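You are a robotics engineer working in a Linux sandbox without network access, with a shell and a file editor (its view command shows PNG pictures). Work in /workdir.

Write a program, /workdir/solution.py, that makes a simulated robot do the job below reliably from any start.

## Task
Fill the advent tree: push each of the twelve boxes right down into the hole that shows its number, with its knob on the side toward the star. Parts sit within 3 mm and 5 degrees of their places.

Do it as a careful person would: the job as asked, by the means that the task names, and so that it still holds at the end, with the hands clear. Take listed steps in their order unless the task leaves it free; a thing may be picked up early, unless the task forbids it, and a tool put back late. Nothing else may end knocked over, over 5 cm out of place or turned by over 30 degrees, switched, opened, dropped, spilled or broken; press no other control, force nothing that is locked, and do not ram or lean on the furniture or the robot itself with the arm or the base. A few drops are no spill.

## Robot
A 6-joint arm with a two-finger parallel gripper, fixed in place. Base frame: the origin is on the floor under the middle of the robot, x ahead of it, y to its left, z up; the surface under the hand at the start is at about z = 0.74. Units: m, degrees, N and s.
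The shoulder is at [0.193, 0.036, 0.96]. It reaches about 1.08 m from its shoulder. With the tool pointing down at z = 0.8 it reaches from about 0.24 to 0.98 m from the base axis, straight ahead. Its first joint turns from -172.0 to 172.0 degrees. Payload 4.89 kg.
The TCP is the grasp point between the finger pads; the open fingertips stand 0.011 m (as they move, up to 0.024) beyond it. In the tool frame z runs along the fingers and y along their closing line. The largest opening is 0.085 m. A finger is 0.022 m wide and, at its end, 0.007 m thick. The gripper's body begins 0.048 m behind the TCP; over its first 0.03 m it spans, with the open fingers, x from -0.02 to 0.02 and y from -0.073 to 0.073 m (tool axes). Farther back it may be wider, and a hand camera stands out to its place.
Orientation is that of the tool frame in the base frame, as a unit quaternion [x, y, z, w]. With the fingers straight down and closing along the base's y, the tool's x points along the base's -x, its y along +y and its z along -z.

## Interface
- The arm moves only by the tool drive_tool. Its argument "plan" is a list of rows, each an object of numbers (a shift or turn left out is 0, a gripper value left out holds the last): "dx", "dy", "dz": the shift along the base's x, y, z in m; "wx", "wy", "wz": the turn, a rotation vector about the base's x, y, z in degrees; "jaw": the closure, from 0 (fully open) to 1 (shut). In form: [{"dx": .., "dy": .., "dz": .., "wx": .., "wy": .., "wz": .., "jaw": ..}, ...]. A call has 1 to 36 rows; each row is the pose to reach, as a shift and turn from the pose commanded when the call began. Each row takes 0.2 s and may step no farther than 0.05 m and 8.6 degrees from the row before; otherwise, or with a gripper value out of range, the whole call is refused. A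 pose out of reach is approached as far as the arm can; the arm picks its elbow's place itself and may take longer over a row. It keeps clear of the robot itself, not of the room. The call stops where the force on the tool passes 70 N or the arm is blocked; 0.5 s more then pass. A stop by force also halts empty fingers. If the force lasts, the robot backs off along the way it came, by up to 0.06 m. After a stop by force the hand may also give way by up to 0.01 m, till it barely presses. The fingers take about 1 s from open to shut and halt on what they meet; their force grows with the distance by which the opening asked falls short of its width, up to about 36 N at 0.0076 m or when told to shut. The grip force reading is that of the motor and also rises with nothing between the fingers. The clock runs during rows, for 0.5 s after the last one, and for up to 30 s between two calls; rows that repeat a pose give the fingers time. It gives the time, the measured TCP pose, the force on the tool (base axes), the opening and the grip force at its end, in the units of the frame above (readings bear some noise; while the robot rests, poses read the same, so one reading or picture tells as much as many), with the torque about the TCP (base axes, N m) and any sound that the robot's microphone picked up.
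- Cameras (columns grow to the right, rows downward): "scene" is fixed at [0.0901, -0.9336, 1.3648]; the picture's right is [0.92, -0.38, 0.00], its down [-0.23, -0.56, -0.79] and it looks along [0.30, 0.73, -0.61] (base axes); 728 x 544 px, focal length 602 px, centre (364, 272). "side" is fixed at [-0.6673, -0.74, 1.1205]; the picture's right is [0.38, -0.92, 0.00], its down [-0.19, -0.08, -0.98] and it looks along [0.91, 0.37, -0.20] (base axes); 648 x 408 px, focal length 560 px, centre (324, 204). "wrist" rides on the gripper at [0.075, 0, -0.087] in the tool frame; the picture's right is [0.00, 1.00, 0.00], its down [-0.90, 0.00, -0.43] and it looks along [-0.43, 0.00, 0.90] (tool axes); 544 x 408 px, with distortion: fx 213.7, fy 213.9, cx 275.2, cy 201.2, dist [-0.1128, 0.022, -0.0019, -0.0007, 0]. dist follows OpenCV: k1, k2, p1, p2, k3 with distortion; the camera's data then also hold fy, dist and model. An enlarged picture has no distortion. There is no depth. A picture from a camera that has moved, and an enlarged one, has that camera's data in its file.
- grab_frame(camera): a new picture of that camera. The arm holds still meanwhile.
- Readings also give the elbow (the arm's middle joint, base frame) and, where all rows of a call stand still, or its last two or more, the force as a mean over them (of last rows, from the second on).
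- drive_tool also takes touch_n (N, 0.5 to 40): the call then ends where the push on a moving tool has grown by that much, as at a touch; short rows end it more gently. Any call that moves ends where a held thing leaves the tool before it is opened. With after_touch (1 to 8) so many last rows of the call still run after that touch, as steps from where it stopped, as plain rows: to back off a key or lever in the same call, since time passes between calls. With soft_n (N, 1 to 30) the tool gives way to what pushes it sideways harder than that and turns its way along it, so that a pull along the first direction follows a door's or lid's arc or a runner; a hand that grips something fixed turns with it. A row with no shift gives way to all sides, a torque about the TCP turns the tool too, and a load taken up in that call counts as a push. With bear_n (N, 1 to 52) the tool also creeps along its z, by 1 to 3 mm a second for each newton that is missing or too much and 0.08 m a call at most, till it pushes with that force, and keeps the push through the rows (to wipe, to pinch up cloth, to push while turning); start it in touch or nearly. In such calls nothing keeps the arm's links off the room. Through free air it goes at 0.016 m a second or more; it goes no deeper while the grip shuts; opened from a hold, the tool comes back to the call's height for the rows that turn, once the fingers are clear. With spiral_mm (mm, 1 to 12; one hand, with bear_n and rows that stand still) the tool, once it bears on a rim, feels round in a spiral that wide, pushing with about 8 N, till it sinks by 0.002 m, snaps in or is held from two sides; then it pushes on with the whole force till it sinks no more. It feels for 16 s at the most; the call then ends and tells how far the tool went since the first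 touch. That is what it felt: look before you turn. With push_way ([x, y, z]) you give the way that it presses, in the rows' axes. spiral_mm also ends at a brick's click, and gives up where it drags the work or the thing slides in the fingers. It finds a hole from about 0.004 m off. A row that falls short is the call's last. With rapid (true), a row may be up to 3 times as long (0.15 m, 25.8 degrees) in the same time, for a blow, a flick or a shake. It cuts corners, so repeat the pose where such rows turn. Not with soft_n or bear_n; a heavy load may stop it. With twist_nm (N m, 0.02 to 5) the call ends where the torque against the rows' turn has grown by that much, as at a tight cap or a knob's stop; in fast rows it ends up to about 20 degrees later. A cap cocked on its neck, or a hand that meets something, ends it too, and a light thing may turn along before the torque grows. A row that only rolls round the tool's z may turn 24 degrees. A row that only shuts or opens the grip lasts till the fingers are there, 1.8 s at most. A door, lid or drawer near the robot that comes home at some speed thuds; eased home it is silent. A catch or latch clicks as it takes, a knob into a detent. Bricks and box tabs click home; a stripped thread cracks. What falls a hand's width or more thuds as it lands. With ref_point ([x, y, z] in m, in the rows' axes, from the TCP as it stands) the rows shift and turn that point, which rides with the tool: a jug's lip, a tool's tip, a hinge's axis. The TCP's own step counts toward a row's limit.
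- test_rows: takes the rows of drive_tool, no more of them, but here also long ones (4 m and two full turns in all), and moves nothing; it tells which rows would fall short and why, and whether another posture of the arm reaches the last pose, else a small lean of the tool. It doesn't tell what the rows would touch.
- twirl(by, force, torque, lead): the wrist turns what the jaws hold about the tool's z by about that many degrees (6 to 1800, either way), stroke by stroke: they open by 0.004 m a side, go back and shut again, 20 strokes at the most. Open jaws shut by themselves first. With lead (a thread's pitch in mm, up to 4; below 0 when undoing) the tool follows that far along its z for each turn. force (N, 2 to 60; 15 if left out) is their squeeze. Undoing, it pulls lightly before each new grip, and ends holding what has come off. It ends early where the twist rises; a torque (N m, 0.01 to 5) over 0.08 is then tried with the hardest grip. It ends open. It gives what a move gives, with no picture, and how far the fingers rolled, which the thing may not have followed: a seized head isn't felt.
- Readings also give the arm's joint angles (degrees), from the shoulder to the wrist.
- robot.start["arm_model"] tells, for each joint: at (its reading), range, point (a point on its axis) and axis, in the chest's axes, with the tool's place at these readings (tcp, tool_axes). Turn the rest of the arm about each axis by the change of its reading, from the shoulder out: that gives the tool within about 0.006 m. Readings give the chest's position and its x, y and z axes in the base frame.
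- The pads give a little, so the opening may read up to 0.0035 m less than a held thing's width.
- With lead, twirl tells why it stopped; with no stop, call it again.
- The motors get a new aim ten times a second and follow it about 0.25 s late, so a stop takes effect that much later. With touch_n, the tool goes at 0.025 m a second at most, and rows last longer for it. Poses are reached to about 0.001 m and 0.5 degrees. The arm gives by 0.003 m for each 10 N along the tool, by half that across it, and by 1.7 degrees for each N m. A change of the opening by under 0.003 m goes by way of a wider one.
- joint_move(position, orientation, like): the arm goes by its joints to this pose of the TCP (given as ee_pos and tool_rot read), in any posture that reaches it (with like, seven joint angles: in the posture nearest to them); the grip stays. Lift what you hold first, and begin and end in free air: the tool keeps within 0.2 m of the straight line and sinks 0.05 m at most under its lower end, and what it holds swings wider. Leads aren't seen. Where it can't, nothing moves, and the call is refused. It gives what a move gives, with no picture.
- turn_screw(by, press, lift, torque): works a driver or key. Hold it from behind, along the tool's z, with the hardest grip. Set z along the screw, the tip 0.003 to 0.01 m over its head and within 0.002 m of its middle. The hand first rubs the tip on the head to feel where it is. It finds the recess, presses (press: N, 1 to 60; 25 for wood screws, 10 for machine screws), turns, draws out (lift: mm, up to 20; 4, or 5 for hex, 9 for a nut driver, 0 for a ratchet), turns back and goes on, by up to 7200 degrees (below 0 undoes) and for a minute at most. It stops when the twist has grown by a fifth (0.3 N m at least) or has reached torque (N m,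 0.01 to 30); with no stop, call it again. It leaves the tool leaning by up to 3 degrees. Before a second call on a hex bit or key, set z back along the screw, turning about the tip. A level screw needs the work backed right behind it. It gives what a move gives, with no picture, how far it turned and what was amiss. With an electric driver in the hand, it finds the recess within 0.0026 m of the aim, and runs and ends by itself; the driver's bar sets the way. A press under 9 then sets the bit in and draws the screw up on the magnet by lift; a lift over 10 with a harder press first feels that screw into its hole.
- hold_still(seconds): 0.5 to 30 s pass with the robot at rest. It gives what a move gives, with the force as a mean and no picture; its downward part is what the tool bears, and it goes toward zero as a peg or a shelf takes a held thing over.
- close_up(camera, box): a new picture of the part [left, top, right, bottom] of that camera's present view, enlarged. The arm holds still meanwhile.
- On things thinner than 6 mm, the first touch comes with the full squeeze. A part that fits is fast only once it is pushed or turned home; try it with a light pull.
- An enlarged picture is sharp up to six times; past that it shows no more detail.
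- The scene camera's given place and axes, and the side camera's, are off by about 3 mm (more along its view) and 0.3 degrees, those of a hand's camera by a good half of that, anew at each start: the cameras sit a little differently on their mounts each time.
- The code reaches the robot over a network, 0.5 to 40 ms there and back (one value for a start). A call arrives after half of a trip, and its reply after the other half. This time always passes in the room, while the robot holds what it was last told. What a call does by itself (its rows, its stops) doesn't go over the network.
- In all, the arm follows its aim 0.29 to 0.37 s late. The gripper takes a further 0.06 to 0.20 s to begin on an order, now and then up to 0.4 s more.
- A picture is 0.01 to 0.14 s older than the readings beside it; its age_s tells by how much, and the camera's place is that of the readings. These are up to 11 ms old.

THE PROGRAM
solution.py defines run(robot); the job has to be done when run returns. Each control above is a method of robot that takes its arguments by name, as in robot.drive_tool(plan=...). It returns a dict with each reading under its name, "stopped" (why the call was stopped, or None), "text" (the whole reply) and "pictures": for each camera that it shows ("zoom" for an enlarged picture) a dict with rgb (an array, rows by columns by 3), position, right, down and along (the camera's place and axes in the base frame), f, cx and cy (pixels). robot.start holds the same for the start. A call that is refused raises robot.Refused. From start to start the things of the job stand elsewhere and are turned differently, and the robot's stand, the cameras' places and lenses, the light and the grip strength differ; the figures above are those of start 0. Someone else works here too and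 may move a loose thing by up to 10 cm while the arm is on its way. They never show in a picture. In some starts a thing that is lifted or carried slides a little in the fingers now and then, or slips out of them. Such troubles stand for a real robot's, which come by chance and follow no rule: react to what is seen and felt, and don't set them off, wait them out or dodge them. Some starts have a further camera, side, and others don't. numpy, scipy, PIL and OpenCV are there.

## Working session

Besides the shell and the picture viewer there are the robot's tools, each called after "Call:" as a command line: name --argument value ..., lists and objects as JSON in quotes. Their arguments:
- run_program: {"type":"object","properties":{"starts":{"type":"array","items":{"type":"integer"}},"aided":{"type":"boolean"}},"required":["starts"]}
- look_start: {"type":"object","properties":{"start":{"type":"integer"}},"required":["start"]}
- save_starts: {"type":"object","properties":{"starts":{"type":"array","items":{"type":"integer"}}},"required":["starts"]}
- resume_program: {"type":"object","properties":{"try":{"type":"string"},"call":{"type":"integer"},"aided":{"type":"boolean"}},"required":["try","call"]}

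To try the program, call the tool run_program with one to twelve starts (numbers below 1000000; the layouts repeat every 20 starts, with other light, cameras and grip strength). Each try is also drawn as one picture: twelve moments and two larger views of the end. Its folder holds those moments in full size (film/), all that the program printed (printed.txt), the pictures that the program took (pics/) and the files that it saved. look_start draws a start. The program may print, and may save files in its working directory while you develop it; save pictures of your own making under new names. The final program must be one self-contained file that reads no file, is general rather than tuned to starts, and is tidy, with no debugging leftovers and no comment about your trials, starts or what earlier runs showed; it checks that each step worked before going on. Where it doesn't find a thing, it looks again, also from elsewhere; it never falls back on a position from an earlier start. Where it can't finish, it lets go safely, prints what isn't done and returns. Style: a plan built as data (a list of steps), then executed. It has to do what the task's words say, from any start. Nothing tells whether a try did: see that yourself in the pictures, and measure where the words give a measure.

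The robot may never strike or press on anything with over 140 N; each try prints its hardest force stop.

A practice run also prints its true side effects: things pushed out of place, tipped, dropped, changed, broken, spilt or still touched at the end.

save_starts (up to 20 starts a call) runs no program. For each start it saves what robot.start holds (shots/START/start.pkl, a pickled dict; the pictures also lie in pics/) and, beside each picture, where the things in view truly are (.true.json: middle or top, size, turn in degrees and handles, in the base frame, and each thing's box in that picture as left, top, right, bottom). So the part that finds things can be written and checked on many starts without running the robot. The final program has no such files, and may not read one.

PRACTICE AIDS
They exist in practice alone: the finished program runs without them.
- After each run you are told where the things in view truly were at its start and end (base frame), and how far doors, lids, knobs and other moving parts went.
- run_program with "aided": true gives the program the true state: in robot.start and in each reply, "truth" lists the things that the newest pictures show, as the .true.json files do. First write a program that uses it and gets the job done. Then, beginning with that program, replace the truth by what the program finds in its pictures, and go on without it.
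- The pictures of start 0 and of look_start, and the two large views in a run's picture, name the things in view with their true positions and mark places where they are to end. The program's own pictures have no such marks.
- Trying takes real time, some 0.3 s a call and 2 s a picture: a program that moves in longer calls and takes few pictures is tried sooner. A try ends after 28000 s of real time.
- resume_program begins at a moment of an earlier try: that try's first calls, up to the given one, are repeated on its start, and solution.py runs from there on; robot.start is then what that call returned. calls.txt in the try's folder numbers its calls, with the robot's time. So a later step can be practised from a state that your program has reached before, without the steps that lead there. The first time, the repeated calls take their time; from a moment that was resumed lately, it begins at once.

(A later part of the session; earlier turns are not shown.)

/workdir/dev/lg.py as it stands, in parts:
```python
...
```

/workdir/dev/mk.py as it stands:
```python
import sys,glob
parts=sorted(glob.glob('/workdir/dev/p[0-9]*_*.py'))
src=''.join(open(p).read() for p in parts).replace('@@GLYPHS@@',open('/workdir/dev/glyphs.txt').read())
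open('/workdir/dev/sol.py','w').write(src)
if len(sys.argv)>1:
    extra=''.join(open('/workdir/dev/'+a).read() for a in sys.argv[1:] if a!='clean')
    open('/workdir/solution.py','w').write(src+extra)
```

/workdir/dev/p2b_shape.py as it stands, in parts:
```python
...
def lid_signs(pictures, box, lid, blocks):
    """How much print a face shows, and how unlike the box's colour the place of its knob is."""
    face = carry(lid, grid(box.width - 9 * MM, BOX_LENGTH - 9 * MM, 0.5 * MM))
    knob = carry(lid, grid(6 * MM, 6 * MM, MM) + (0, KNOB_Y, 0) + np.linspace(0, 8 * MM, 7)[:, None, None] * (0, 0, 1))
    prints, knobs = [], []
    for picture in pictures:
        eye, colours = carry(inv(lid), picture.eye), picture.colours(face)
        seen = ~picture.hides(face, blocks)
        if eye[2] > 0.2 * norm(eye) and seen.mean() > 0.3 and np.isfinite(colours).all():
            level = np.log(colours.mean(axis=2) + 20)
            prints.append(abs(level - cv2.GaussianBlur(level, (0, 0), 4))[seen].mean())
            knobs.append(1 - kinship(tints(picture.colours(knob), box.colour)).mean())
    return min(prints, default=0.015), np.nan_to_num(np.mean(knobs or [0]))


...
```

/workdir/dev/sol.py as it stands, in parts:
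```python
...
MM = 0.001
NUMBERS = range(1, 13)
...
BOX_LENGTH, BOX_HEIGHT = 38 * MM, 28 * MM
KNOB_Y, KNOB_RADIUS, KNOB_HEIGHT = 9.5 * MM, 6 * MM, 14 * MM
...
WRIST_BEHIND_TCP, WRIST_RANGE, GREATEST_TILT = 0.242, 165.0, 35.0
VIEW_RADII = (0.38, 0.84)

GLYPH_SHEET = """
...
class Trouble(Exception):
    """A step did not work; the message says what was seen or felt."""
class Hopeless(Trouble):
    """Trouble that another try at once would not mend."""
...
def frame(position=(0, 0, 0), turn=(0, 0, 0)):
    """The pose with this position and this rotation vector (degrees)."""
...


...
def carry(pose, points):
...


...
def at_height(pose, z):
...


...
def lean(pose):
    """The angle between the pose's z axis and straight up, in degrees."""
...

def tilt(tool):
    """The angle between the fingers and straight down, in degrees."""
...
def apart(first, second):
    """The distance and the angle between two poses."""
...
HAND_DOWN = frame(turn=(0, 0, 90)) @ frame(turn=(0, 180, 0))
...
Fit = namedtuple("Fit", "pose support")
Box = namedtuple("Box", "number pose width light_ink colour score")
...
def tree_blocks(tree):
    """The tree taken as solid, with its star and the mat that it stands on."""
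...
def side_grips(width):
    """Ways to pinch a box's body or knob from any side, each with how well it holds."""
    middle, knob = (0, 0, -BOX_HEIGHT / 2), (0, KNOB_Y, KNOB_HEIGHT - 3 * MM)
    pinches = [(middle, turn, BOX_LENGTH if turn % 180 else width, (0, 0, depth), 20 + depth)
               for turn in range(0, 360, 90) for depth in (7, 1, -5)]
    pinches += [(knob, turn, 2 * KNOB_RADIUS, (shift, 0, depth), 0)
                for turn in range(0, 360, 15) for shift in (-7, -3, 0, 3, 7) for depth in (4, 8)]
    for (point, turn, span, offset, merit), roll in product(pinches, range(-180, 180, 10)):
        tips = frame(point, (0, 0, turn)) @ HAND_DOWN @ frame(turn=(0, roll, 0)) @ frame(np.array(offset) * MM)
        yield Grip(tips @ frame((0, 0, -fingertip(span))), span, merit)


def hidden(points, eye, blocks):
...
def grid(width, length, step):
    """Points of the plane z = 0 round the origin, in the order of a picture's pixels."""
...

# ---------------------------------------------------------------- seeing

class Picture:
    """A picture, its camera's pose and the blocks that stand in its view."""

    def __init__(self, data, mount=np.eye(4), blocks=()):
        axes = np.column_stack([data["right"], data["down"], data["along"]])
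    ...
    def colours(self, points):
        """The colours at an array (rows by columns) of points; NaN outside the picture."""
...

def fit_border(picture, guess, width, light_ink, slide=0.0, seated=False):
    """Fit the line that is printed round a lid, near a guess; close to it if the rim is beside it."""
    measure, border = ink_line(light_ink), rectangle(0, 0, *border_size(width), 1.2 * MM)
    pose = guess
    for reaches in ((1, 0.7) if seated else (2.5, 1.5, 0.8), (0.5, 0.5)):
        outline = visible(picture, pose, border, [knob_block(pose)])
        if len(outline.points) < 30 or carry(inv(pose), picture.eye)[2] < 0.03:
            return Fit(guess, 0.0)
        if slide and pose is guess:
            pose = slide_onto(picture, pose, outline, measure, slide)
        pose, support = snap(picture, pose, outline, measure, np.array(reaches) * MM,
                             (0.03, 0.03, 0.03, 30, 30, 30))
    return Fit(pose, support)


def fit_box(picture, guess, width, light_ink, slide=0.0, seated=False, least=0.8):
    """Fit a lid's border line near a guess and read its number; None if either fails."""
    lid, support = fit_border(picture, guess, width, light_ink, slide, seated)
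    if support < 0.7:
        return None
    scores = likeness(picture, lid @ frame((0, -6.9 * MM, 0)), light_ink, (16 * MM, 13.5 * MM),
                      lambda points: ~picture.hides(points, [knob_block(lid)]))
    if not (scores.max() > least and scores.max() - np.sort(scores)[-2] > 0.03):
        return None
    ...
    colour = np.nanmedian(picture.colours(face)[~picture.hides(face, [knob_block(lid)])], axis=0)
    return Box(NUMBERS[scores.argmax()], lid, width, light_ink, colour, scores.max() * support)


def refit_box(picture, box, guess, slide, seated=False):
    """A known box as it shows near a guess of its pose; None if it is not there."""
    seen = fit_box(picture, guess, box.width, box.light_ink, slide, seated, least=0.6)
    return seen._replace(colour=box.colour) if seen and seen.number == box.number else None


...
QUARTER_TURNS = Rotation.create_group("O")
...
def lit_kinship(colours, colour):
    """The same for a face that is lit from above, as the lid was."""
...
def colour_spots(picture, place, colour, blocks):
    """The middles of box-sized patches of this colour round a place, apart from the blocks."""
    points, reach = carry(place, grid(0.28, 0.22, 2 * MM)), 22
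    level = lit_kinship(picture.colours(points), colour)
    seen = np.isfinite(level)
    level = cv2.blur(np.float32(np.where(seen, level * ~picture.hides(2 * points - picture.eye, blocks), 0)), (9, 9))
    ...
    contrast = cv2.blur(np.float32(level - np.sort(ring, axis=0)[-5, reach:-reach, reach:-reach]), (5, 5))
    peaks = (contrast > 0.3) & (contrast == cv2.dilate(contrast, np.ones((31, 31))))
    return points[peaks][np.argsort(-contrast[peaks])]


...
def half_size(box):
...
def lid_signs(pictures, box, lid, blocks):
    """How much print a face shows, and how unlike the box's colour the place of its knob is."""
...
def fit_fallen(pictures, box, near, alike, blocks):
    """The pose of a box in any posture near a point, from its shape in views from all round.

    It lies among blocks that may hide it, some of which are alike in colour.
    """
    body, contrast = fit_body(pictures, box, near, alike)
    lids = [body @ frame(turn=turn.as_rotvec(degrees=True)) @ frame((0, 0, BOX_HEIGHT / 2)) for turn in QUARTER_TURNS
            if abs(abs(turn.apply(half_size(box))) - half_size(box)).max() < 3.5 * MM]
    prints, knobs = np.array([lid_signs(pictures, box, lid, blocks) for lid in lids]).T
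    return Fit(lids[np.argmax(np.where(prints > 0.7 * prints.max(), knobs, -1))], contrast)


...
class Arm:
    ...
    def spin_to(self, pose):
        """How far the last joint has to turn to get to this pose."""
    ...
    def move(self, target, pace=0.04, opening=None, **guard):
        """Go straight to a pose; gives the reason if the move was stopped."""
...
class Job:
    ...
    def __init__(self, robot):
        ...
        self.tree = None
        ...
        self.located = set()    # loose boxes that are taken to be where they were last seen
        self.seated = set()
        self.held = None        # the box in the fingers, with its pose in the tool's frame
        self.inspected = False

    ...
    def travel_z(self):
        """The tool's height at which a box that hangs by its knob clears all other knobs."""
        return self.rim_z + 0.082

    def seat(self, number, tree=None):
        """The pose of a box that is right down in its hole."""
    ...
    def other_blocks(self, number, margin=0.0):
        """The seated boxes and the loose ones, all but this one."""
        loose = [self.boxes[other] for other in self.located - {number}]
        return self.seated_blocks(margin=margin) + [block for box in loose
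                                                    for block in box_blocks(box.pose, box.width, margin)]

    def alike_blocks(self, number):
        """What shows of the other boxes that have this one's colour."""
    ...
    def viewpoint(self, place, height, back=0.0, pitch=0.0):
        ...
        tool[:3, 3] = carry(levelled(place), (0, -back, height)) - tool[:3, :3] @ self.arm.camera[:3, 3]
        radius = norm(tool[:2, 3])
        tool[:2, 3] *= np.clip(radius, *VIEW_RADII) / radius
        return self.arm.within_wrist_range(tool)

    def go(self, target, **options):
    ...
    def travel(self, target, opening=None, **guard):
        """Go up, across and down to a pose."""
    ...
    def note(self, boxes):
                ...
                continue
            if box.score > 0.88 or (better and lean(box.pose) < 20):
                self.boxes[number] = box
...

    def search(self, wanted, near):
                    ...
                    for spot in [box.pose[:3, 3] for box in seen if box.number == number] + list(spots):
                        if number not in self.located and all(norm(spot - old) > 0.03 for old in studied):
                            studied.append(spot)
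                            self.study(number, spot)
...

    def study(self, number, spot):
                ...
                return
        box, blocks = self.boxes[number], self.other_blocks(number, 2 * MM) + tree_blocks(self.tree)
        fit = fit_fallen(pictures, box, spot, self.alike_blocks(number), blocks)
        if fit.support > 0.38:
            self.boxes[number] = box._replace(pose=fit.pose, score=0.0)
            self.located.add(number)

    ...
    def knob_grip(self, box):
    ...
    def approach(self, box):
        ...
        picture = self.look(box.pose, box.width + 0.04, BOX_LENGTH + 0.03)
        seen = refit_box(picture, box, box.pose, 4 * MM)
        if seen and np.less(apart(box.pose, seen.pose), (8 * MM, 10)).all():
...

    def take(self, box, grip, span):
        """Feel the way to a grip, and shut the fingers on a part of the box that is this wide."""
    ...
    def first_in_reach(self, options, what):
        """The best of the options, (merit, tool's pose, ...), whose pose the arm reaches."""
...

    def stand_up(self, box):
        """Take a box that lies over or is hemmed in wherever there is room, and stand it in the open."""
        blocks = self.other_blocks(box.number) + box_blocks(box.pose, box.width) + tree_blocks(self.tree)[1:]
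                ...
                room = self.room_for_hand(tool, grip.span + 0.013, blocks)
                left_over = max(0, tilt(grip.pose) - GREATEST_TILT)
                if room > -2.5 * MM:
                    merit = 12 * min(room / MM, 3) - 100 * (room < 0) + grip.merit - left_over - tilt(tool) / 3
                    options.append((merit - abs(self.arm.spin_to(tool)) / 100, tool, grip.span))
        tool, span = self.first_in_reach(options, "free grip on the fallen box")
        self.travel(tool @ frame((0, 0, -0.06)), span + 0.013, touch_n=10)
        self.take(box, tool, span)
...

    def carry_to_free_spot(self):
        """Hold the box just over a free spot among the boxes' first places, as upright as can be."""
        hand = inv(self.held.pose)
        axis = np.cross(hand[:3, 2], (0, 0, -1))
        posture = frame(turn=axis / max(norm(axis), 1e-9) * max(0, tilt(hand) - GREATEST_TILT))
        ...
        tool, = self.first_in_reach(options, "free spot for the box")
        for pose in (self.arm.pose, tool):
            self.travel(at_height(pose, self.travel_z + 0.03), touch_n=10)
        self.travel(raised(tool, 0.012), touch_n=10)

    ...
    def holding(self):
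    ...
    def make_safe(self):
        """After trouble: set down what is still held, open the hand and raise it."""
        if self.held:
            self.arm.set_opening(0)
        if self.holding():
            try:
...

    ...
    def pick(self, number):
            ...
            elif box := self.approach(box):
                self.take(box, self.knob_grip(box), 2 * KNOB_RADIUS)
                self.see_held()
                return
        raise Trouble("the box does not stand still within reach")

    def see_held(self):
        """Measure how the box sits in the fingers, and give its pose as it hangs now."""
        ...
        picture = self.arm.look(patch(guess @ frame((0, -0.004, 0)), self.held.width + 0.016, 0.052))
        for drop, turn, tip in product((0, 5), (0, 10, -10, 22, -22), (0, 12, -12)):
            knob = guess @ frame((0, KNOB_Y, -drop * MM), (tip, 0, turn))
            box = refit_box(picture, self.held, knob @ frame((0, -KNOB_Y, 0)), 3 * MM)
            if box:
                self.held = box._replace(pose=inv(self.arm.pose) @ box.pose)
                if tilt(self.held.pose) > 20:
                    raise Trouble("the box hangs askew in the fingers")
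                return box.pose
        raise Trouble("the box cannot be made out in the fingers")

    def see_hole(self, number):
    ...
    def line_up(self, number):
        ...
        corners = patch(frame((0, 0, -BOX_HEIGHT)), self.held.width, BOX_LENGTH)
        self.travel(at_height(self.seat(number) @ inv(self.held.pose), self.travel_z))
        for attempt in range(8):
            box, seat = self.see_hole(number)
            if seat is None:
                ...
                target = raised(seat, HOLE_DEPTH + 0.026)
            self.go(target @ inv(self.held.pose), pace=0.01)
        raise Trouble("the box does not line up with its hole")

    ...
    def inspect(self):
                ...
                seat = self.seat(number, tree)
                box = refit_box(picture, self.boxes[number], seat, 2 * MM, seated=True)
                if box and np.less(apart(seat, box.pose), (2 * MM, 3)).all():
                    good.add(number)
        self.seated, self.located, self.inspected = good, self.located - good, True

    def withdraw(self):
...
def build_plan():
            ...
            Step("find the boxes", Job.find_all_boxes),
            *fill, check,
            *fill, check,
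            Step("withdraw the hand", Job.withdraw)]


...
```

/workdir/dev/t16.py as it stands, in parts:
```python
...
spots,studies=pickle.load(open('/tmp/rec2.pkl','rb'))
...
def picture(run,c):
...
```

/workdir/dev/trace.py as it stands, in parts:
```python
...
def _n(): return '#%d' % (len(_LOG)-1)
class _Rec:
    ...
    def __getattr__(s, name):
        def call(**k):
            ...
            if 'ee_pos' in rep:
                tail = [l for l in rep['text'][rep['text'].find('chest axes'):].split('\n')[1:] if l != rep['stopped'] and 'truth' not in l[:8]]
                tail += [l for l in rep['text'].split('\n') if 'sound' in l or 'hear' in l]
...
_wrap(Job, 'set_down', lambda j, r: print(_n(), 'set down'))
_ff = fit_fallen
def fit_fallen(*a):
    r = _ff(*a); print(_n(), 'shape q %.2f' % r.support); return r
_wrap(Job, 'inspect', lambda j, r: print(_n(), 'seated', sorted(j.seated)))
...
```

```bash
cd /workdir/dev; python3 - <<'EOF'
def sub(path, pairs):
    s=open(path).read()
    for a,b in pairs:
        assert s.count(a)==1,(path,a,s.count(a))
        s=s.replace(a,b)
    open(path,'w').write(s)

sub('p1_model.py',[
("VIEW_RADII = (0.38, 0.84)\n","VIEW_RADII = (0.38, 0.84)   # how near to its base, and how far from it, the hand goes to look\nROAMING_RADIUS = 0.42       # how far from the tree it goes to look\n"),
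('''    middle, knob = (0, 0, -BOX_HEIGHT / 2), (0, KNOB_Y, KNOB_HEIGHT - 3 * MM)
    pinches = [(middle, turn, BOX_LENGTH if turn % 180 else width, (0, 0, depth), 20 + depth)
               for turn in range(0, 360, 90) for depth in (7, 1, -5)]
    pinches += [(knob, turn, 2 * KNOB_RADIUS, (shift, 0, depth), 0)
                for turn in range(0, 360, 15) for shift in (-7, -3, 0, 3, 7) for depth in (4, 8)]
    for (point, turn, span, offset, merit), roll in product(pinches, range(-180, 180, 10)):
        tips = frame(point, (0, 0, turn)) @ HAND_DOWN @ frame(turn=(0, roll, 0)) @ frame(np.array(offset) * MM)
''','''    middle, knob = (0, 0, -BOX_HEIGHT / 2), (0, KNOB_Y, KNOB_HEIGHT - 3 * MM)
    pinches = [(middle, (0, 0, turn), BOX_LENGTH if turn % 180 else width, (0, 0, depth), 20 + depth)
               for turn in range(0, 360, 90) for depth in (7, 1, -5)]
    pinches += [(middle, (0, turn, 0), BOX_HEIGHT, (shift, 0, depth), depth - abs(shift))
                for turn in (90, -90) for shift in (-10, 0, 10) for depth in (1, -5, -11)]
    pinches += [(knob, (0, 0, turn), 2 * KNOB_RADIUS, (shift, 0, depth), 0)
                for turn in range(0, 360, 15) for shift in (-7, -3, 0, 3, 7) for depth in (4, 8)]
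    for (point, turn, span, offset, merit), roll in product(pinches, range(-180, 180, 10)):
        tips = frame(point, turn) @ HAND_DOWN @ frame(turn=(0, roll, 0)) @ frame(np.array(offset) * MM)
''')])

sub('p2_vision.py',[
('''def fit_border(picture, guess, width, light_ink, slide=0.0, seated=False):
    """Fit the line that is printed round a lid, near a guess; close to it if the rim is beside it."""''',
'''def fit_border(picture, guess, width, light_ink, slide=0.0, narrow=False):
    """Fit the line that is printed round a lid, near a guess; a narrow search leaves out lines beside it."""'''),
("(1, 0.7) if seated else","(1, 0.7) if narrow else"),
("slide=0.0, seated=False, least=0.8):","slide=0.0, narrow=False, least=0.8):"),
("fit_border(picture, guess, width, light_ink, slide, seated)","fit_border(picture, guess, width, light_ink, slide, narrow)"),
("    return Box(NUMBERS[scores.argmax()], lid, width, light_ink, colour, scores.max() * support)",
 "    sheen = min(0.3 * colour.min(), 17) * np.array([1.25, 1, 0.85])\n    return Box(NUMBERS[scores.argmax()], lid, width, light_ink, colour - sheen, scores.max() * support)"),
('''def refit_box(picture, box, guess, slide, seated=False):
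    """A known box as it shows near a guess of its pose; None if it is not there."""
    seen = fit_box(picture, guess, box.width, box.light_ink, slide, seated, least=0.6)
    return seen._replace(colour=box.colour) if seen and seen.number == box.number else None
''','''def refit_box(picture, box, guesses, slide):
    """A known box as it shows best near these guesses of its pose; None if it is not there."""
    best = None
    for guess, (reach, narrow) in product(guesses, ((0, True), (slide, True), (slide, False))):
        seen = fit_box(picture, guess, box.width, box.light_ink, reach, narrow, least=0.6)
        if seen and seen.number == box.number and (best is None or seen.score > best.score):
            best = seen._replace(colour=box.colour)
            if best.score > SURE_SCORE:
                break
    return best
'''),
("# ---------------------------------------------------------------- seeing\n\n","# ---------------------------------------------------------------- seeing\n\nSURE_SCORE = 0.88\n\n\n"),
])

sub('p2b_shape.py',[
('''    """The middles of box-sized patches of this colour round a place, apart from the blocks."""
    points, reach = carry(place, grid(0.28, 0.22, 2 * MM)), 22
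    level = lit_kinship(picture.colours(points), colour)
''','''    """The middles of plain, box-sized patches of this colour round a place, apart from the blocks."""
    fine = carry(place, grid(0.28, 0.22, 2 * MM / 3))
    shade = np.log(np.nan_to_num(picture.colours(fine)).mean(axis=2) + 20)
    grain = abs(cv2.GaussianBlur(shade, (0, 0), 0.7) - cv2.GaussianBlur(shade, (0, 0), 2.5))
    plainness = 1 / (1 + (cv2.blur(np.minimum(grain, 0.04), (11, 11)) / 0.016) ** 4)
    points, reach = fine[::3, ::3], 22
    level = lit_kinship(picture.colours(points), colour) * plainness[::3, ::3]
'''),
("peaks = (contrast > 0.3)","peaks = (contrast > 0.33)"),
('''    """The pose of a box in any posture near a point, from its shape in views from all round.

    It lies among blocks that may hide it, some of which are alike in colour.
    """
    body, contrast = fit_body(pictures, box, near, alike)
''','''    """A box in any posture near a point, from its shape in views from all round; None if it is not there.

    It lies among blocks that may hide it, some of which are alike in colour.
    Its score is 0 if its number cannot be read, so that its lid's place is a guess.
    """
    body, contrast = fit_body(pictures, box, near, alike)
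    if contrast < 0.38:
        return None
'''),
('''    prints, knobs = np.array([lid_signs(pictures, box, lid, blocks) for lid in lids]).T
    return Fit(lids[np.argmax(np.where(prints > 0.7 * prints.max(), knobs, -1))], contrast)
''','''    read = [seen for picture, lid in product(pictures, lids)
            if (seen := refit_box(picture, box, [lid], 3 * MM)) and np.less(apart(lid, seen.pose), (6 * MM, 12)).all()]
    if read:
        return max(read, key=lambda seen: seen.score)
    prints, knobs = np.array([lid_signs(pictures, box, lid, blocks) for lid in lids]).T
    return box._replace(pose=lids[np.argmax(np.where(prints > 0.7 * prints.max(), knobs, -1))], score=0.0)
''')])

sub('p4_job.py',[
('''        self.seated = set()
''','''        self.astray = set()     # boxes that have fallen or been set aside, and may lie anywhere
        self.seated = set()
        self.tried_grips = []
'''),
('''        """The tool's height at which a box that hangs by its knob clears all other knobs."""
        return self.rim_z + 0.082
''','''        """The tool's height at which a held box clears all knobs, and any box that may lie on the tree."""
        return self.rim_z + (0.13 if self.astray else 0.082)
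'''),
("for other in self.located - {number}]\n        return self.seated_blocks","for other in (self.located | self.astray) - {number}]\n        return self.seated_blocks"),
('''        radius = norm(tool[:2, 3])
''','''        if self.holes:
            way = tool[:2, 3] - self.tree[:2, 3]
            tool[:2, 3] -= way * (1 - ROAMING_RADIUS / max(norm(way), ROAMING_RADIUS))
        radius = norm(tool[:2, 3])
'''),
("if box.score > 0.88 or","if box.score > SURE_SCORE or"),
('''                        if number not in self.located and all(norm(spot - old) > 0.03 for old in studied):
''','''                        if (number not in self.located and norm(spot - self.tree[:3, 3]) < ROAMING_RADIUS
                                and all(norm(spot - old) > 0.03 for old in studied)):
'''),
('''        box, blocks = self.boxes[number], self.other_blocks(number, 2 * MM) + tree_blocks(self.tree)
        fit = fit_fallen(pictures, box, spot, self.alike_blocks(number), blocks)
        if fit.support > 0.38:
            self.boxes[number] = box._replace(pose=fit.pose, score=0.0)
''','''        blocks = self.other_blocks(number, 2 * MM) + tree_blocks(self.tree)
        if box := fit_fallen(pictures, self.boxes[number], spot, self.alike_blocks(number), blocks):
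            self.boxes[number] = box
'''),
("refit_box(picture, box, box.pose, 4 * MM)","refit_box(picture, box, [box.pose], 4 * MM)"),
('''                left_over = max(0, tilt(grip.pose) - GREATEST_TILT)
                if room > -2.5 * MM:
                    merit = 12 * min(room / MM, 3) - 100 * (room < 0) + grip.merit - left_over - tilt(tool) / 3
                    options.append((merit - abs(self.arm.spin_to(tool)) / 100, tool, grip.span))
        tool, span = self.first_in_reach(options, "free grip on the fallen box")
''','''                if room > -2.5 * MM:
                    options.append((self.merit(box, grip, room), tool, grip.span))
        tool, span = self.first_in_reach(options, "free grip on the fallen box")
        self.tried_grips.append(tool)
'''),
('''    def stand_up(self, box):
''','''    def merit(self, box, grip, room):
        """How good a grip on a fallen box is: roomy, untried, sure of its hold and able to right the box."""
        tool = box.pose @ grip.pose
        tried = sum(np.less(apart(tool, old), (15 * MM, 25)).all() for old in self.tried_grips)
        unsure = box.score == 0 and grip.span == 2 * KNOB_RADIUS
        left_leaning = max(0, tilt(grip.pose) - GREATEST_TILT)
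        return (grip.merit + 12 * min(room / MM, 3) - 100 * (room < 0) - 60 * tried - 40 * unsure
                - left_leaning - tilt(tool) / 3 - abs(self.arm.spin_to(tool)) / 100)

    def stand_up(self, box):
'''),
('''        hand = inv(self.held.pose)
''','''        self.astray.add(self.held.number)
        hand = inv(self.held.pose)
'''),
('''        for pose in (self.arm.pose, tool):
            self.travel(at_height(pose, self.travel_z + 0.03), touch_n=10)
''',''),
('''        """After trouble: set down what is still held, open the hand and raise it."""
        if self.held:
''','''        """After trouble: set down what is still held, open the hand and raise it."""
        if self.held:
            self.astray.add(self.held.number)
'''),
('''                self.take(box, self.knob_grip(box), 2 * KNOB_RADIUS)
                self.see_held()
''','''                self.take(box, self.knob_grip(box), 2 * KNOB_RADIUS)
                self.see_held()
                self.astray.discard(number)
'''),
('''        for drop, turn, tip in product((0, 5), (0, 10, -10, 22, -22), (0, 12, -12)):
            knob = guess @ frame((0, KNOB_Y, -drop * MM), (tip, 0, turn))
            box = refit_box(picture, self.held, knob @ frame((0, -KNOB_Y, 0)), 3 * MM)
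            if box:
                self.held = box._replace(pose=inv(self.arm.pose) @ box.pose)
                if tilt(self.held.pose) > 20:
                    raise Trouble("the box hangs askew in the fingers")
                return box.pose
        raise Trouble("the box cannot be made out in the fingers")
''','''        slid = [guess @ frame((0, KNOB_Y, -drop * MM), (tip, 0, turn)) @ frame((0, -KNOB_Y, 0))
                for drop, turn, tip in product((0, 5), (0, 10, -10, 22, -22), (0, 12, -12))]
        box = refit_box(picture, self.held, slid, 3 * MM)
        if box is None:
            raise Trouble("the box cannot be made out in the fingers")
        self.held = box._replace(pose=inv(self.arm.pose) @ box.pose)
        if tilt(self.held.pose) > 20:
            raise Trouble("the box hangs askew in the fingers")
        return box.pose
'''),
('''            self.go(target @ inv(self.held.pose), pace=0.01)
''','''            if self.arm.move(target @ inv(self.held.pose), pace=0.005, touch_n=6):
                touches += 1
                if touches > 2 and self.holding():
                    raise Hopeless("something is in the way over the hole")
'''),
('''        self.travel(at_height(self.seat(number) @ inv(self.held.pose), self.travel_z))
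        for attempt''','''        self.travel(at_height(self.seat(number) @ inv(self.held.pose), self.travel_z))
        touches = 0
        for attempt'''),
("refit_box(picture, self.boxes[number], seat, 2 * MM, seated=True)","refit_box(picture, self.boxes[number], [seat], 2 * MM)"),
("        self.seated, self.located, self.inspected = good, self.located - good, True\n",
 "        self.astray = (self.astray | self.seated) - good\n        self.seated, self.located, self.inspected = good, self.located - good, True\n"),
('''            *fill, check,
            *fill, check,
''','''            *[*fill, check] * 3,
'''),
])
s=open('trace.py').read()
s=s.replace('''_ff = fit_fallen
def fit_fallen(*a):
    r = _ff(*a); print(_n(), 'shape q %.2f' % r.support); return r''','''_fb = fit_body
def fit_body(*a):
    r = _fb(*a); print(_n(), 'shape q %.2f' % r.support); return r''')
s=s.replace("and 'truth' not in l[:8]]","and 'truth' not in l[:8] and 'stops so far' not in l]")
open('trace.py','w').write(s)
EOF
python3 mk.py x3.py trace.py; python3 -c "import sol"
cat > t17.py <<'EOF'
from t16 import *
import sol,time
from t25m import matte
neg=[]
part=int(sys.argv[1])
for i,s in enumerate(studies):
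    if i%2!=part: continue
    t=np.array(s['truth']['centre']); real=norm(t[:2]-s['near'][:2])<0.04
    if (not real and (i//2)%4): continue
    ps=[picture(s['run'],c) for c in s['calls']]; t0=time.time()
    own=s['own']._replace(colour=matte(s['own'].colour))
    fb=sol.fit_body(ps,own,s['near'],s['alike']); keep=sol.fit_body; sol.fit_body=lambda *a: fb
    f=fit_fallen(ps,own,s['near'],s['alike'],s['others']+tree_blocks(s['tree'])); sol.fit_body=keep
    if real and f:
        e=(carry(f.pose,(0,0,-0.007))-t)*1000
        print(i,s['run'][:3],s['run'][-2:],s['n'],s['calls'][-1],'q %.2f'%fb.support,'s %.2f'%f.score,'lean %.0f/%d'%(lean(f.pose),s['truth']['tilt']),e.round(1),'%.0fs'%(time.time()-t0),'BAD' if norm(e)>3.5 or abs(lean(f.pose)-s['truth']['tilt'])>8 else '',flush=True)
    elif real: print(i,s['run'],s['n'],'MISSED',fb.support)
    else: neg.append((round(fb.support,2),s['n'],i))
print(sorted(neg)[::-1][:8])
EOF
cat > t25m.py <<'EOF'
import numpy as np
def matte(c,k=0.3,cap=17,w=(1.25,1,0.85)): return c-min(k*c.min(),cap)*np.array(w)
EOF
export OMP_NUM_THREADS=1 OPENBLAS_NUM_THREADS=1; (python3 t17.py 0 > /tmp/a.txt 2>&1 & python3 t17.py 1 > /tmp/b.txt 2>&1; wait); sort -n /tmp/a.txt /tmp/b.txt
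```

```text
0 010 25 1 146 q 0.82 s 0.00 lean 90/90 [0.7 0.3 1.3] 6s 
[(np.float64(0.18), 9, 24), (np.float64(0.16), 9, 56), (np.float64(0.12), 9, 40), (np.float64(0.11), 7, 88), (np.float64(0.08), 6, 72), (np.float64(0.07), 9, 48), (np.float64(0.04), 7, 96), (np.float64(0.03), 9, 16)]
[(np.float64(0.21), 9, 41), (np.float64(0.15), 9, 25), (np.float64(0.09), 9, 17), (np.float64(0.09), 4, 161), (np.float64(0.08), 9, 57), (np.float64(0.08), 7, 97), (np.float64(0.08), 7, 81), (np.float64(0.07), 9, 33)]
1 010 25 3 244 q 0.88 s 0.00 lean 149/149 [-0.3  0.1  1.2] 8s 
2 010 25 3 258 q 0.87 s 0.00 lean 149/149 [-0.2  0.1  0.6] 6s 
3 010 25 3 285 q 0.89 s 0.00 lean 141/140 [0.5 0.3 0.9] 6s 
4 010 25 3 317 q 0.90 s 0.73 lean 90/90 [-0.2  0.1  0.4] 5s 
6 010 25 6 498 q 0.90 s 0.00 lean 92/90 [0.3 1.1 0.8] 7s 
7 010 25 7 571 q 0.84 s 0.78 lean 80/80 [0.4 0.6 0.1] 5s 
8 010 25 8 655 q 0.82 s 0.73 lean 88/90 [-0.5  0.3  0.8] 6s 
9 010 25 9 717 q 0.50 s 0.00 lean 90/90 [ 3.1  2.  -2.2] 8s BAD
58 010 25 11 1441 q 1.08 s 0.00 lean 149/149 [ 0.2 -0.3  1.2] 6s 
59 010 25 11 1469 q 0.94 s 0.00 lean 90/90 [0.1 0.3 1.3] 7s 
60 010 25 12 1531 q 0.82 s 0.00 lean 90/90 [ 0.6 -0.   0.7] 6s 
61 010 25 9 1591 q 0.58 s 0.71 lean 90/90 [ 0.6 -0.   0.8] 6s 
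62 010 25 9 1616 q 0.68 s 0.70 lean 90/90 [0.5 0.1 0.1] 8s 
63 010 26 4 180 q 0.98 s 0.82 lean 90/90 [-0.3  1.1 -0.3] 6s 
64 010 26 6 323 q 0.92 s 0.00 lean 90/90 [-0.   0.8  0.5] 9s 
65 010 26 7 389 q 1.11 s 0.00 lean 149/149 [ 0.2  1.4 -0.1] 7s 
66 010 26 7 417 q 0.81 s 0.00 lean 89/90 [-0.3  0.9  0.7] 7s 
67 010 26 12 685 q 0.95 s 0.77 lean 90/90 [ 0.6  0.3 -0.5] 6s 
68 010 28 2 117 q 0.94 s 0.00 lean 90/90 [0.4 1.  1.4] 7s 
69 010 28 5 286 q 1.01 s 0.00 lean 147/148 [-0.6  0.1 -0.4] 7s 
70 010 28 5 315 q 0.98 s 0.00 lean 90/90 [0.3 0.3 1.6] 6s 
101 010 28 9 994 q 0.69 s 0.00 lean 90/90 [0.4 0.6 2.1] 7s 
102 010 28 11 1132 q 0.94 s 0.00 lean 90/90 [0.3 1.  1.5] 7s 
109 011 20 1 90 q 1.08 s 0.00 lean 90/90 [-0.2  0.2  0.3] 5s 
110 011 20 7 408 q 1.08 s 0.00 lean 150/149 [-0.1  0.8  0.5] 5s 
111 011 20 7 436 q 0.99 s 0.00 lean 91/90 [-0.5  0.7  1.9] 5s 
112 011 20 8 607 q 0.89 s 0.00 lean 90/90 [-0.9  0.7  0.5] 7s 
113 011 20 11 907 q 1.07 s 0.00 lean 148/149 [-0.5  1.   0. ] 7s 
114 011 20 11 935 q 0.96 s 0.00 lean 89/90 [-0.1  0.5  0.7] 6s 
115 011 20 12 998 q 0.81 s 0.00 lean 90/90 [-0.7  1.1  0.4] 6s 
117 011 20 4 1092 q 0.85 s 0.00 lean 124/125 [-0.3  0.3 -1.1] 8s 
118 011 20 4 1119 q 1.05 s 0.77 lean 90/90 [-0.1  0.4 -0.2] 5s 
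119 011 21 2 128 q 0.84 s 0.00 lean 92/90 [-0.2  1.8  0.9] 7s 
120 011 21 3 190 q 0.90 s 0.00 lean 147/149 [-0.8  1.5  0.5] 8s 
121 011 21 3 219 q 0.95 s 0.00 lean 90/90 [0.3 0.8 1.7] 7s 
122 011 21 4 284 q 0.91 s 0.00 lean 91/90 [0.2 0.9 0.5] 6s 
123 011 21 5 381 q 1.01 s 0.00 lean 148/149 [ 0.   0.5 -0.1] 6s 
124 011 21 5 410 q 1.02 s 0.00 lean 91/90 [0.1 0.4 0.7] 6s 
125 011 21 6 474 q 0.98 s 0.00 lean 90/90 [0.2 1.1 0.9] 7s 
126 011 21 7 534 q 0.83 s 0.00 lean 89/90 [0.2 0.5 1.4] 6s 
127 011 21 8 612 q 0.78 s 0.73 lean 90/90 [-1.3  1.6 -0.4] 6s 
128 011 21 9 679 q 0.73 s 0.62 lean 91/90 [-0.8  2.3 -0.5] 6s 
129 011 21 9 699 q 0.69 s 0.71 lean 90/90 [0.2 1.  0.7] 6s 
130 011 21 9 718 q 0.70 s 0.69 lean 90/90 [-0.2  0.8  0.6] 6s 
131 011 21 11 832 q 0.98 s 0.86 lean 90/90 [-0.2  1.1 -0.1] 5s 
132 011 21 12 898 q 0.97 s 0.00 lean 149/149 [ 0.6  1.3 -0.5] 7s 
133 011 21 12 926 q 1.00 s 0.00 lean 88/90 [0.6 1.5 0.6] 6s 
134 011 22 1 80 q 1.01 s 0.00 lean 89/90 [0.5 0.3 1.6] 5s 
135 011 22 3 192 q 0.93 s 0.00 lean 91/90 [0.7 0.8 1.5] 6s 
136 011 22 4 257 q 0.94 s 0.00 lean 90/149 [6.1 6.5 6.2] 8s BAD
137 011 22 4 278 q 0.93 s 0.00 lean 91/149 [6.2 6.2 5.8] 8s BAD
138 011 22 4 299 q 0.95 s 0.00 lean 89/149 [6.1 6.2 6.4] 8s BAD
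139 011 22 4 320 q 0.94 s 0.00 lean 90/149 [6.3 6.4 6.4] 9s BAD
140 011 22 4 341 q 0.94 s 0.00 lean 90/149 [6.2 6.4 6.2] 8s BAD
141 011 22 9 522 q 0.87 s 0.00 lean 90/90 [0.6 1.  2.2] 7s 
142 011 22 12 669 q 0.56 s 0.00 lean 91/90 [0.2 0.9 0.4] 7s 
143 011 22 4 748 q 0.97 s 0.00 lean 91/149 [5.5 6.7 6. ] 8s BAD
144 011 22 4 775 q 0.94 s 0.00 lean 89/90 [0.3 1.  0.8] 7s 
145 011 23 2 124 q 0.99 s 0.71 lean 90/90 [-1.2 -0.3  0.1] 5s 
146 011 23 5 303 q 0.98 s 0.00 lean 149/149 [-0.6  1.5 -1. ] 6s 
147 011 23 5 330 q 1.05 s 0.00 lean 90/90 [-1.2  1.3  0.1] 6s 
148 011 23 6 395 q 1.04 s 0.85 lean 90/90 [-0.2  0.7 -0.6] 6s 
149 011 23 7 458 q 0.92 s 0.78 lean 90/90 [-0.3 -0.1  0.1] 5s 
150 011 23 8 522 q 0.82 s 0.91 lean 90/90 [-0.7  0.3 -0.7] 6s 
151 011 23 8 550 q 0.99 s 0.90 lean 90/90 [-0.4 -0.1 -0.1] 6s 
152 011 23 10 658 q 1.12 s 0.00 lean 148/149 [-0.2  1.2 -0.6] 7s 
153 011 23 10 687 q 1.11 s 0.00 lean 90/90 [-0.3 -0.3  0.3] 6s 
154 011 24 2 136 q 1.01 s 0.00 lean 147/149 [-1.3  1.  -0.2] 8s 
155 011 24 2 163 q 1.04 s 0.00 lean 90/90 [-1.9  0.9  0.4] 7s 
156 011 24 3 243 q 1.00 s 0.00 lean 148/149 [-1.4 -0.3  0.1] 8s 
157 011 24 3 270 q 0.92 s 0.00 lean 90/90 [-1.5 -0.3  1.1] 7s 
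177 011 24 6 748 q 1.04 s 0.00 lean 90/149 [-3.8  7.6  6.1] 8s BAD
178 011 24 7 835 q 1.04 s 0.00 lean 89/90 [-1.2  0.6  0.9] 6s 
179 011 24 12 1158 q 1.05 s 0.00 lean 148/149 [-0.7 -0.  -0.5] 7s 
180 011 24 12 1187 q 0.92 s 0.00 lean 89/90 [-0.5  1.2  0.7] 8s 
181 011 27 2 147 q 1.02 s 0.79 lean 90/90 [-0.4  0.2  0. ] 6s 
182 011 27 3 222 q 0.89 s 0.71 lean 90/90 [ 0.8  0.7 -0.4] 6s 
183 011 27 5 356 q 0.97 s 0.00 lean 89/90 [0.7 1.  1.3] 7s 
184 011 27 6 422 q 0.97 s 0.00 lean 89/90 [0.3 0.7 1.3] 7s 
185 011 27 8 528 q 0.99 s 0.00 lean 90/90 [0.4 0.4 0.6] 7s 
188 011 27 10 715 q 0.91 s 0.00 lean 89/90 [1.  1.1 0.9] 6s 
189 011 28 2 116 q 0.95 s 0.00 lean 90/90 [0.2 1.2 1.7] 7s 
190 011 28 5 265 q 0.93 s 0.00 lean 90/90 [0.7 1.  1.4] 6s 
191 011 28 6 336 q 1.01 s 0.00 lean 91/90 [-0.2  0.5  1.1] 8s 
192 011 28 9 632 q 0.69 s 0.69 lean 90/90 [0.2 0.1 0.6] 6s 
193 011 28 9 651 q 0.66 s 0.68 lean 90/90 [ 0.2 -0.1  1.2] 6s 
194 011 28 9 670 q 0.68 s 0.00 lean 90/90 [0.6 0.2 2.1] 8s 
195 011 28 9 689 q 0.69 s 0.00 lean 90/90 [0.2 0.6 2.1] 9s 
196 011 28 9 708 q 0.73 s 0.00 lean 91/90 [ 0.1 -0.2  1.6] 8s 
197 011 28 11 839 q 0.98 s 0.00 lean 90/90 [0.3 0.9 1.5] 8s 
198 011 29 1 92 q 0.98 s 0.65 lean 89/90 [ 0.7 -0.4  1.2] 5s 
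199 011 29 4 236 q 0.81 s 0.67 lean 90/90 [-0.4 -0.7  0.2] 7s 
200 011 29 5 309 q 0.90 s 0.00 lean 92/90 [0.4 0.7 0.8] 6s 
201 011 29 7 445 q 1.07 s 0.00 lean 149/149 [-0.2 -0.5  1.2] 6s 
202 011 29 7 473 q 1.03 s 0.00 lean 90/90 [1.3 0.1 1.9] 6s 
203 011 29 8 550 q 0.99 s 0.00 lean 89/149 [ 7.2 -2.9  6.7] 9s BAD
204 011 29 8 578 q 1.01 s 0.00 lean 90/90 [ 0.7 -0.2  1.6] 7s 
205 011 29 10 716 q 0.94 s 0.00 lean 90/90 [-0.1  0.5  1.4] 6s 
206 011 29 11 784 q 1.13 s 0.72 lean 90/90 [-0.3 -0.5  0.5] 5s 
207 011 29 12 847 q 0.70 s 0.00 lean 90/90 [0.3 0.7 1.6] 8s 
```

```bash
cd /workdir/dev; cat > t26.py <<'EOF'
from t16 import *
import sol,time
from t25m import matte
part=int(sys.argv[1])
for k,i in enumerate([136,137,143,177,203,1,2,65,123,132,152,9,6,64,101,112,122,125,141,144,184,194,195,204,207,60,142,205]):
    if k%2!=part: continue
    s=studies[i]; t=np.array(s['truth']['centre'])
    ps=[picture(s['run'],c) for c in s['calls']]
    box=s['own']._replace(colour=matte(s['own'].colour))
    body=fit_body(ps,box,s['near'],s['alike']).pose
    lids = [(body @ frame(turn=turn.as_rotvec(degrees=True)) @ frame((0, 0, BOX_HEIGHT / 2)),abs(abs(turn.apply(half_size(box))) - half_size(box)).max()) for turn in QUARTER_TURNS]
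    out={}
    for lid,mis in lids:
        if mis<3.5*MM:
            pr,kn=lid_signs(ps,box,lid,s['others']+tree_blocks(s['tree']))
            key=tuple(lid[:3,2].round(1)); true=norm(carry(lid,(0,0,-0.007))-t)<4.5*MM
            out.setdefault(key,[]).append((round(float(pr),3),round(float(kn),2),round(mis*1000),true))
    print(i,s['n'],s['truth']['tilt'],' | '.join('%s%.3f k%.2f m%d'%('*' if v[0][3] else '',max(x[0] for x in v),max(x[1] for x in v),min(x[2] for x in v)) for v in out.values()),flush=True)
EOF
export OMP_NUM_THREADS=1 OPENBLAS_NUM_THREADS=1; (python3 t26.py 0 > /tmp/a.txt 2>&1 & python3 t26.py 1 > /tmp/b.txt 2>&1; wait); sort -n /tmp/a.txt /tmp/b.txt
```

```text
1 3 149 *0.015 k0.00 m0 | 0.001 k0.25 m0
2 3 149 *0.015 k0.00 m0 | 0.002 k0.31 m0
6 6 90 *0.095 k0.99 m0 | 0.014 k0.97 m0 | 0.004 k0.02 m3 | 0.015 k0.00 m3
9 9 90 0.029 k0.18 m0 | 0.015 k0.00 m0 | 0.037 k1.00 m3 | *0.105 k0.35 m3
60 12 90 *0.212 k1.00 m0 | 0.011 k0.15 m0
64 6 90 *0.117 k0.99 m0 | 0.010 k0.70 m0 | 0.027 k0.56 m3 | 0.030 k0.30 m3
65 7 149 *0.015 k0.00 m0 | 0.003 k0.07 m0
101 9 90 0.011 k0.43 m0 | *0.104 k0.56 m0 | 0.015 k0.00 m3 | 0.002 k0.27 m3
112 8 90 0.041 k0.96 m0 | *0.129 k1.00 m0 | 0.006 k0.06 m3 | 0.015 k0.00 m3
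122 4 90 *0.170 k1.00 m0 | 0.015 k0.64 m0 | 0.006 k0.17 m3 | 0.015 k0.00 m3
123 5 149 0.005 k0.50 m0 | *0.015 k0.00 m0
125 6 90 0.010 k0.46 m0 | *0.153 k1.00 m0 | 0.016 k0.96 m3 | 0.019 k0.47 m3
132 12 149 0.006 k0.13 m0 | *0.015 k0.00 m0
136 4 149 0.007 k0.31 m0 | *0.015 k0.00 m0 | 0.020 k0.27 m3 | 0.011 k0.41 m3
137 4 149 0.008 k0.30 m0 | *0.015 k0.00 m0 | 0.021 k0.31 m3 | 0.010 k0.40 m3
141 9 90 *0.091 k0.46 m0 | 0.009 k0.22 m0 | 0.026 k0.08 m3 | 0.028 k0.13 m3
142 12 90 0.031 k0.34 m0 | *0.125 k1.00 m0
143 4 149 *0.015 k0.00 m0 | 0.008 k0.30 m0 | 0.010 k0.40 m3 | 0.020 k0.26 m3
144 4 90 0.010 k0.72 m0 | *0.133 k1.00 m0 | 0.015 k0.00 m3 | 0.007 k0.20 m3
152 10 149 0.006 k0.37 m0 | *0.015 k0.00 m0
177 6 149 0.004 k0.13 m0 | *0.015 k0.00 m0 | 0.018 k0.32 m3 | 0.027 k0.27 m3
184 6 90 *0.124 k0.98 m0 | 0.027 k0.93 m0 | 0.005 k0.05 m3 | 0.015 k0.00 m3
194 9 90 0.010 k0.48 m0 | *0.098 k0.61 m0 | 0.002 k0.29 m3 | 0.015 k0.00 m3
195 9 90 0.010 k0.49 m0 | *0.093 k0.64 m0 | 0.003 k0.19 m3 | 0.015 k0.00 m3
203 8 149 *0.015 k0.00 m0 | 0.005 k0.17 m0 | 0.020 k0.02 m3 | 0.024 k0.01 m3
204 8 90 *0.145 k1.00 m0 | 0.009 k0.56 m0 | 0.015 k0.00 m3 | 0.004 k0.05 m3
205 10 90 0.009 k0.59 m0 | *0.089 k1.00 m0
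207 12 90 *0.175 k0.99 m0 | 0.077 k0.96 m0
```

```bash
cd /workdir/dev; sed -i 's/min(prints, default=0.015)/min(prints, default=0.05)/' p2b_shape.py; python3 mk.py x3.py trace.py; python3 -c "import sol"; sed -n '/def line_up/,/def push_home/p;/def carry_to_free_spot/,/def set_down/p' p4_job.py
```

```text
    def carry_to_free_spot(self):
        """Hold the box just over a free spot among the boxes' first places, as upright as can be."""
        self.astray.add(self.held.number)
        hand = inv(self.held.pose)
        axis = np.cross(hand[:3, 2], (0, 0, -1))
        posture = frame(turn=axis / max(norm(axis), 1e-9) * max(0, tilt(hand) - GREATEST_TILT))
        posture = posture @ frame((0, 0, BOX_HEIGHT / 2))
        body = points_in(box_blocks(posture, self.held.width))
        z = self.rim_z - TREE_HEIGHT - body[:, 2].min()
        blocks = self.other_blocks(self.held.number) + tree_blocks(self.tree)[1:]
        spots = [np.r_[(first + second)[:2] / 2, z] for first, second in pairs(self.homes.values(), 2)]
        options = []
        for spot in sorted(spots, key=lambda spot: -min(clearance(spot[None], blocks), 0.07))[:25]:
            for turn in range(0, 360, 30):
                place = frame(spot, (0, 0, turn))
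                tool = place @ posture @ hand
                room = min(clearance(carry(place, body), blocks),
                           self.room_for_hand(tool, round(self.arm.gap + 0.016, 3), blocks))
                outward = norm((carry(tool, (0.03, 0, -0.15)) - self.tree[:3, 3])[:2])
                if room > 0:
                    options.append((min(room, 0.025) - outward / 10 - abs(self.arm.spin_to(tool)) / 1e5, tool))
        tool, = self.first_in_reach(options, "free spot for the box")
        self.travel(raised(tool, 0.012), touch_n=10)

    def set_down(self):
    def line_up(self, number):
        """Hold the box just over its hole, square to it."""
        corners = patch(frame((0, 0, -BOX_HEIGHT)), self.held.width, BOX_LENGTH)
        self.travel(at_height(self.seat(number) @ inv(self.held.pose), self.travel_z))
        touches = 0
        for attempt in range(8):
            box, seat = self.see_hole(number)
            if seat is None:
                self.find_tree()
                self.travel(at_height(self.seat(number) @ inv(self.held.pose), self.travel_z))
                continue
            target = raised(seat, HOLE_DEPTH + 4 * MM)
            offset = abs(carry(inv(target) @ box, corners) - corners)[:, :2].max()
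            if np.less((*apart(target, box), offset), (2.5 * MM, 0.8, (0.6 + 0.1 * attempt) * MM)).all():
                return
            if offset > 8 * MM:
                target = raised(seat, HOLE_DEPTH + 0.026)
            if self.arm.move(target @ inv(self.held.pose), pace=0.005, touch_n=6):
                touches += 1
                if touches > 2 and self.holding():
                    raise Hopeless("something is in the way over the hole")
        raise Trouble("the box does not line up with its hole")

    def push_home(self, number):
```

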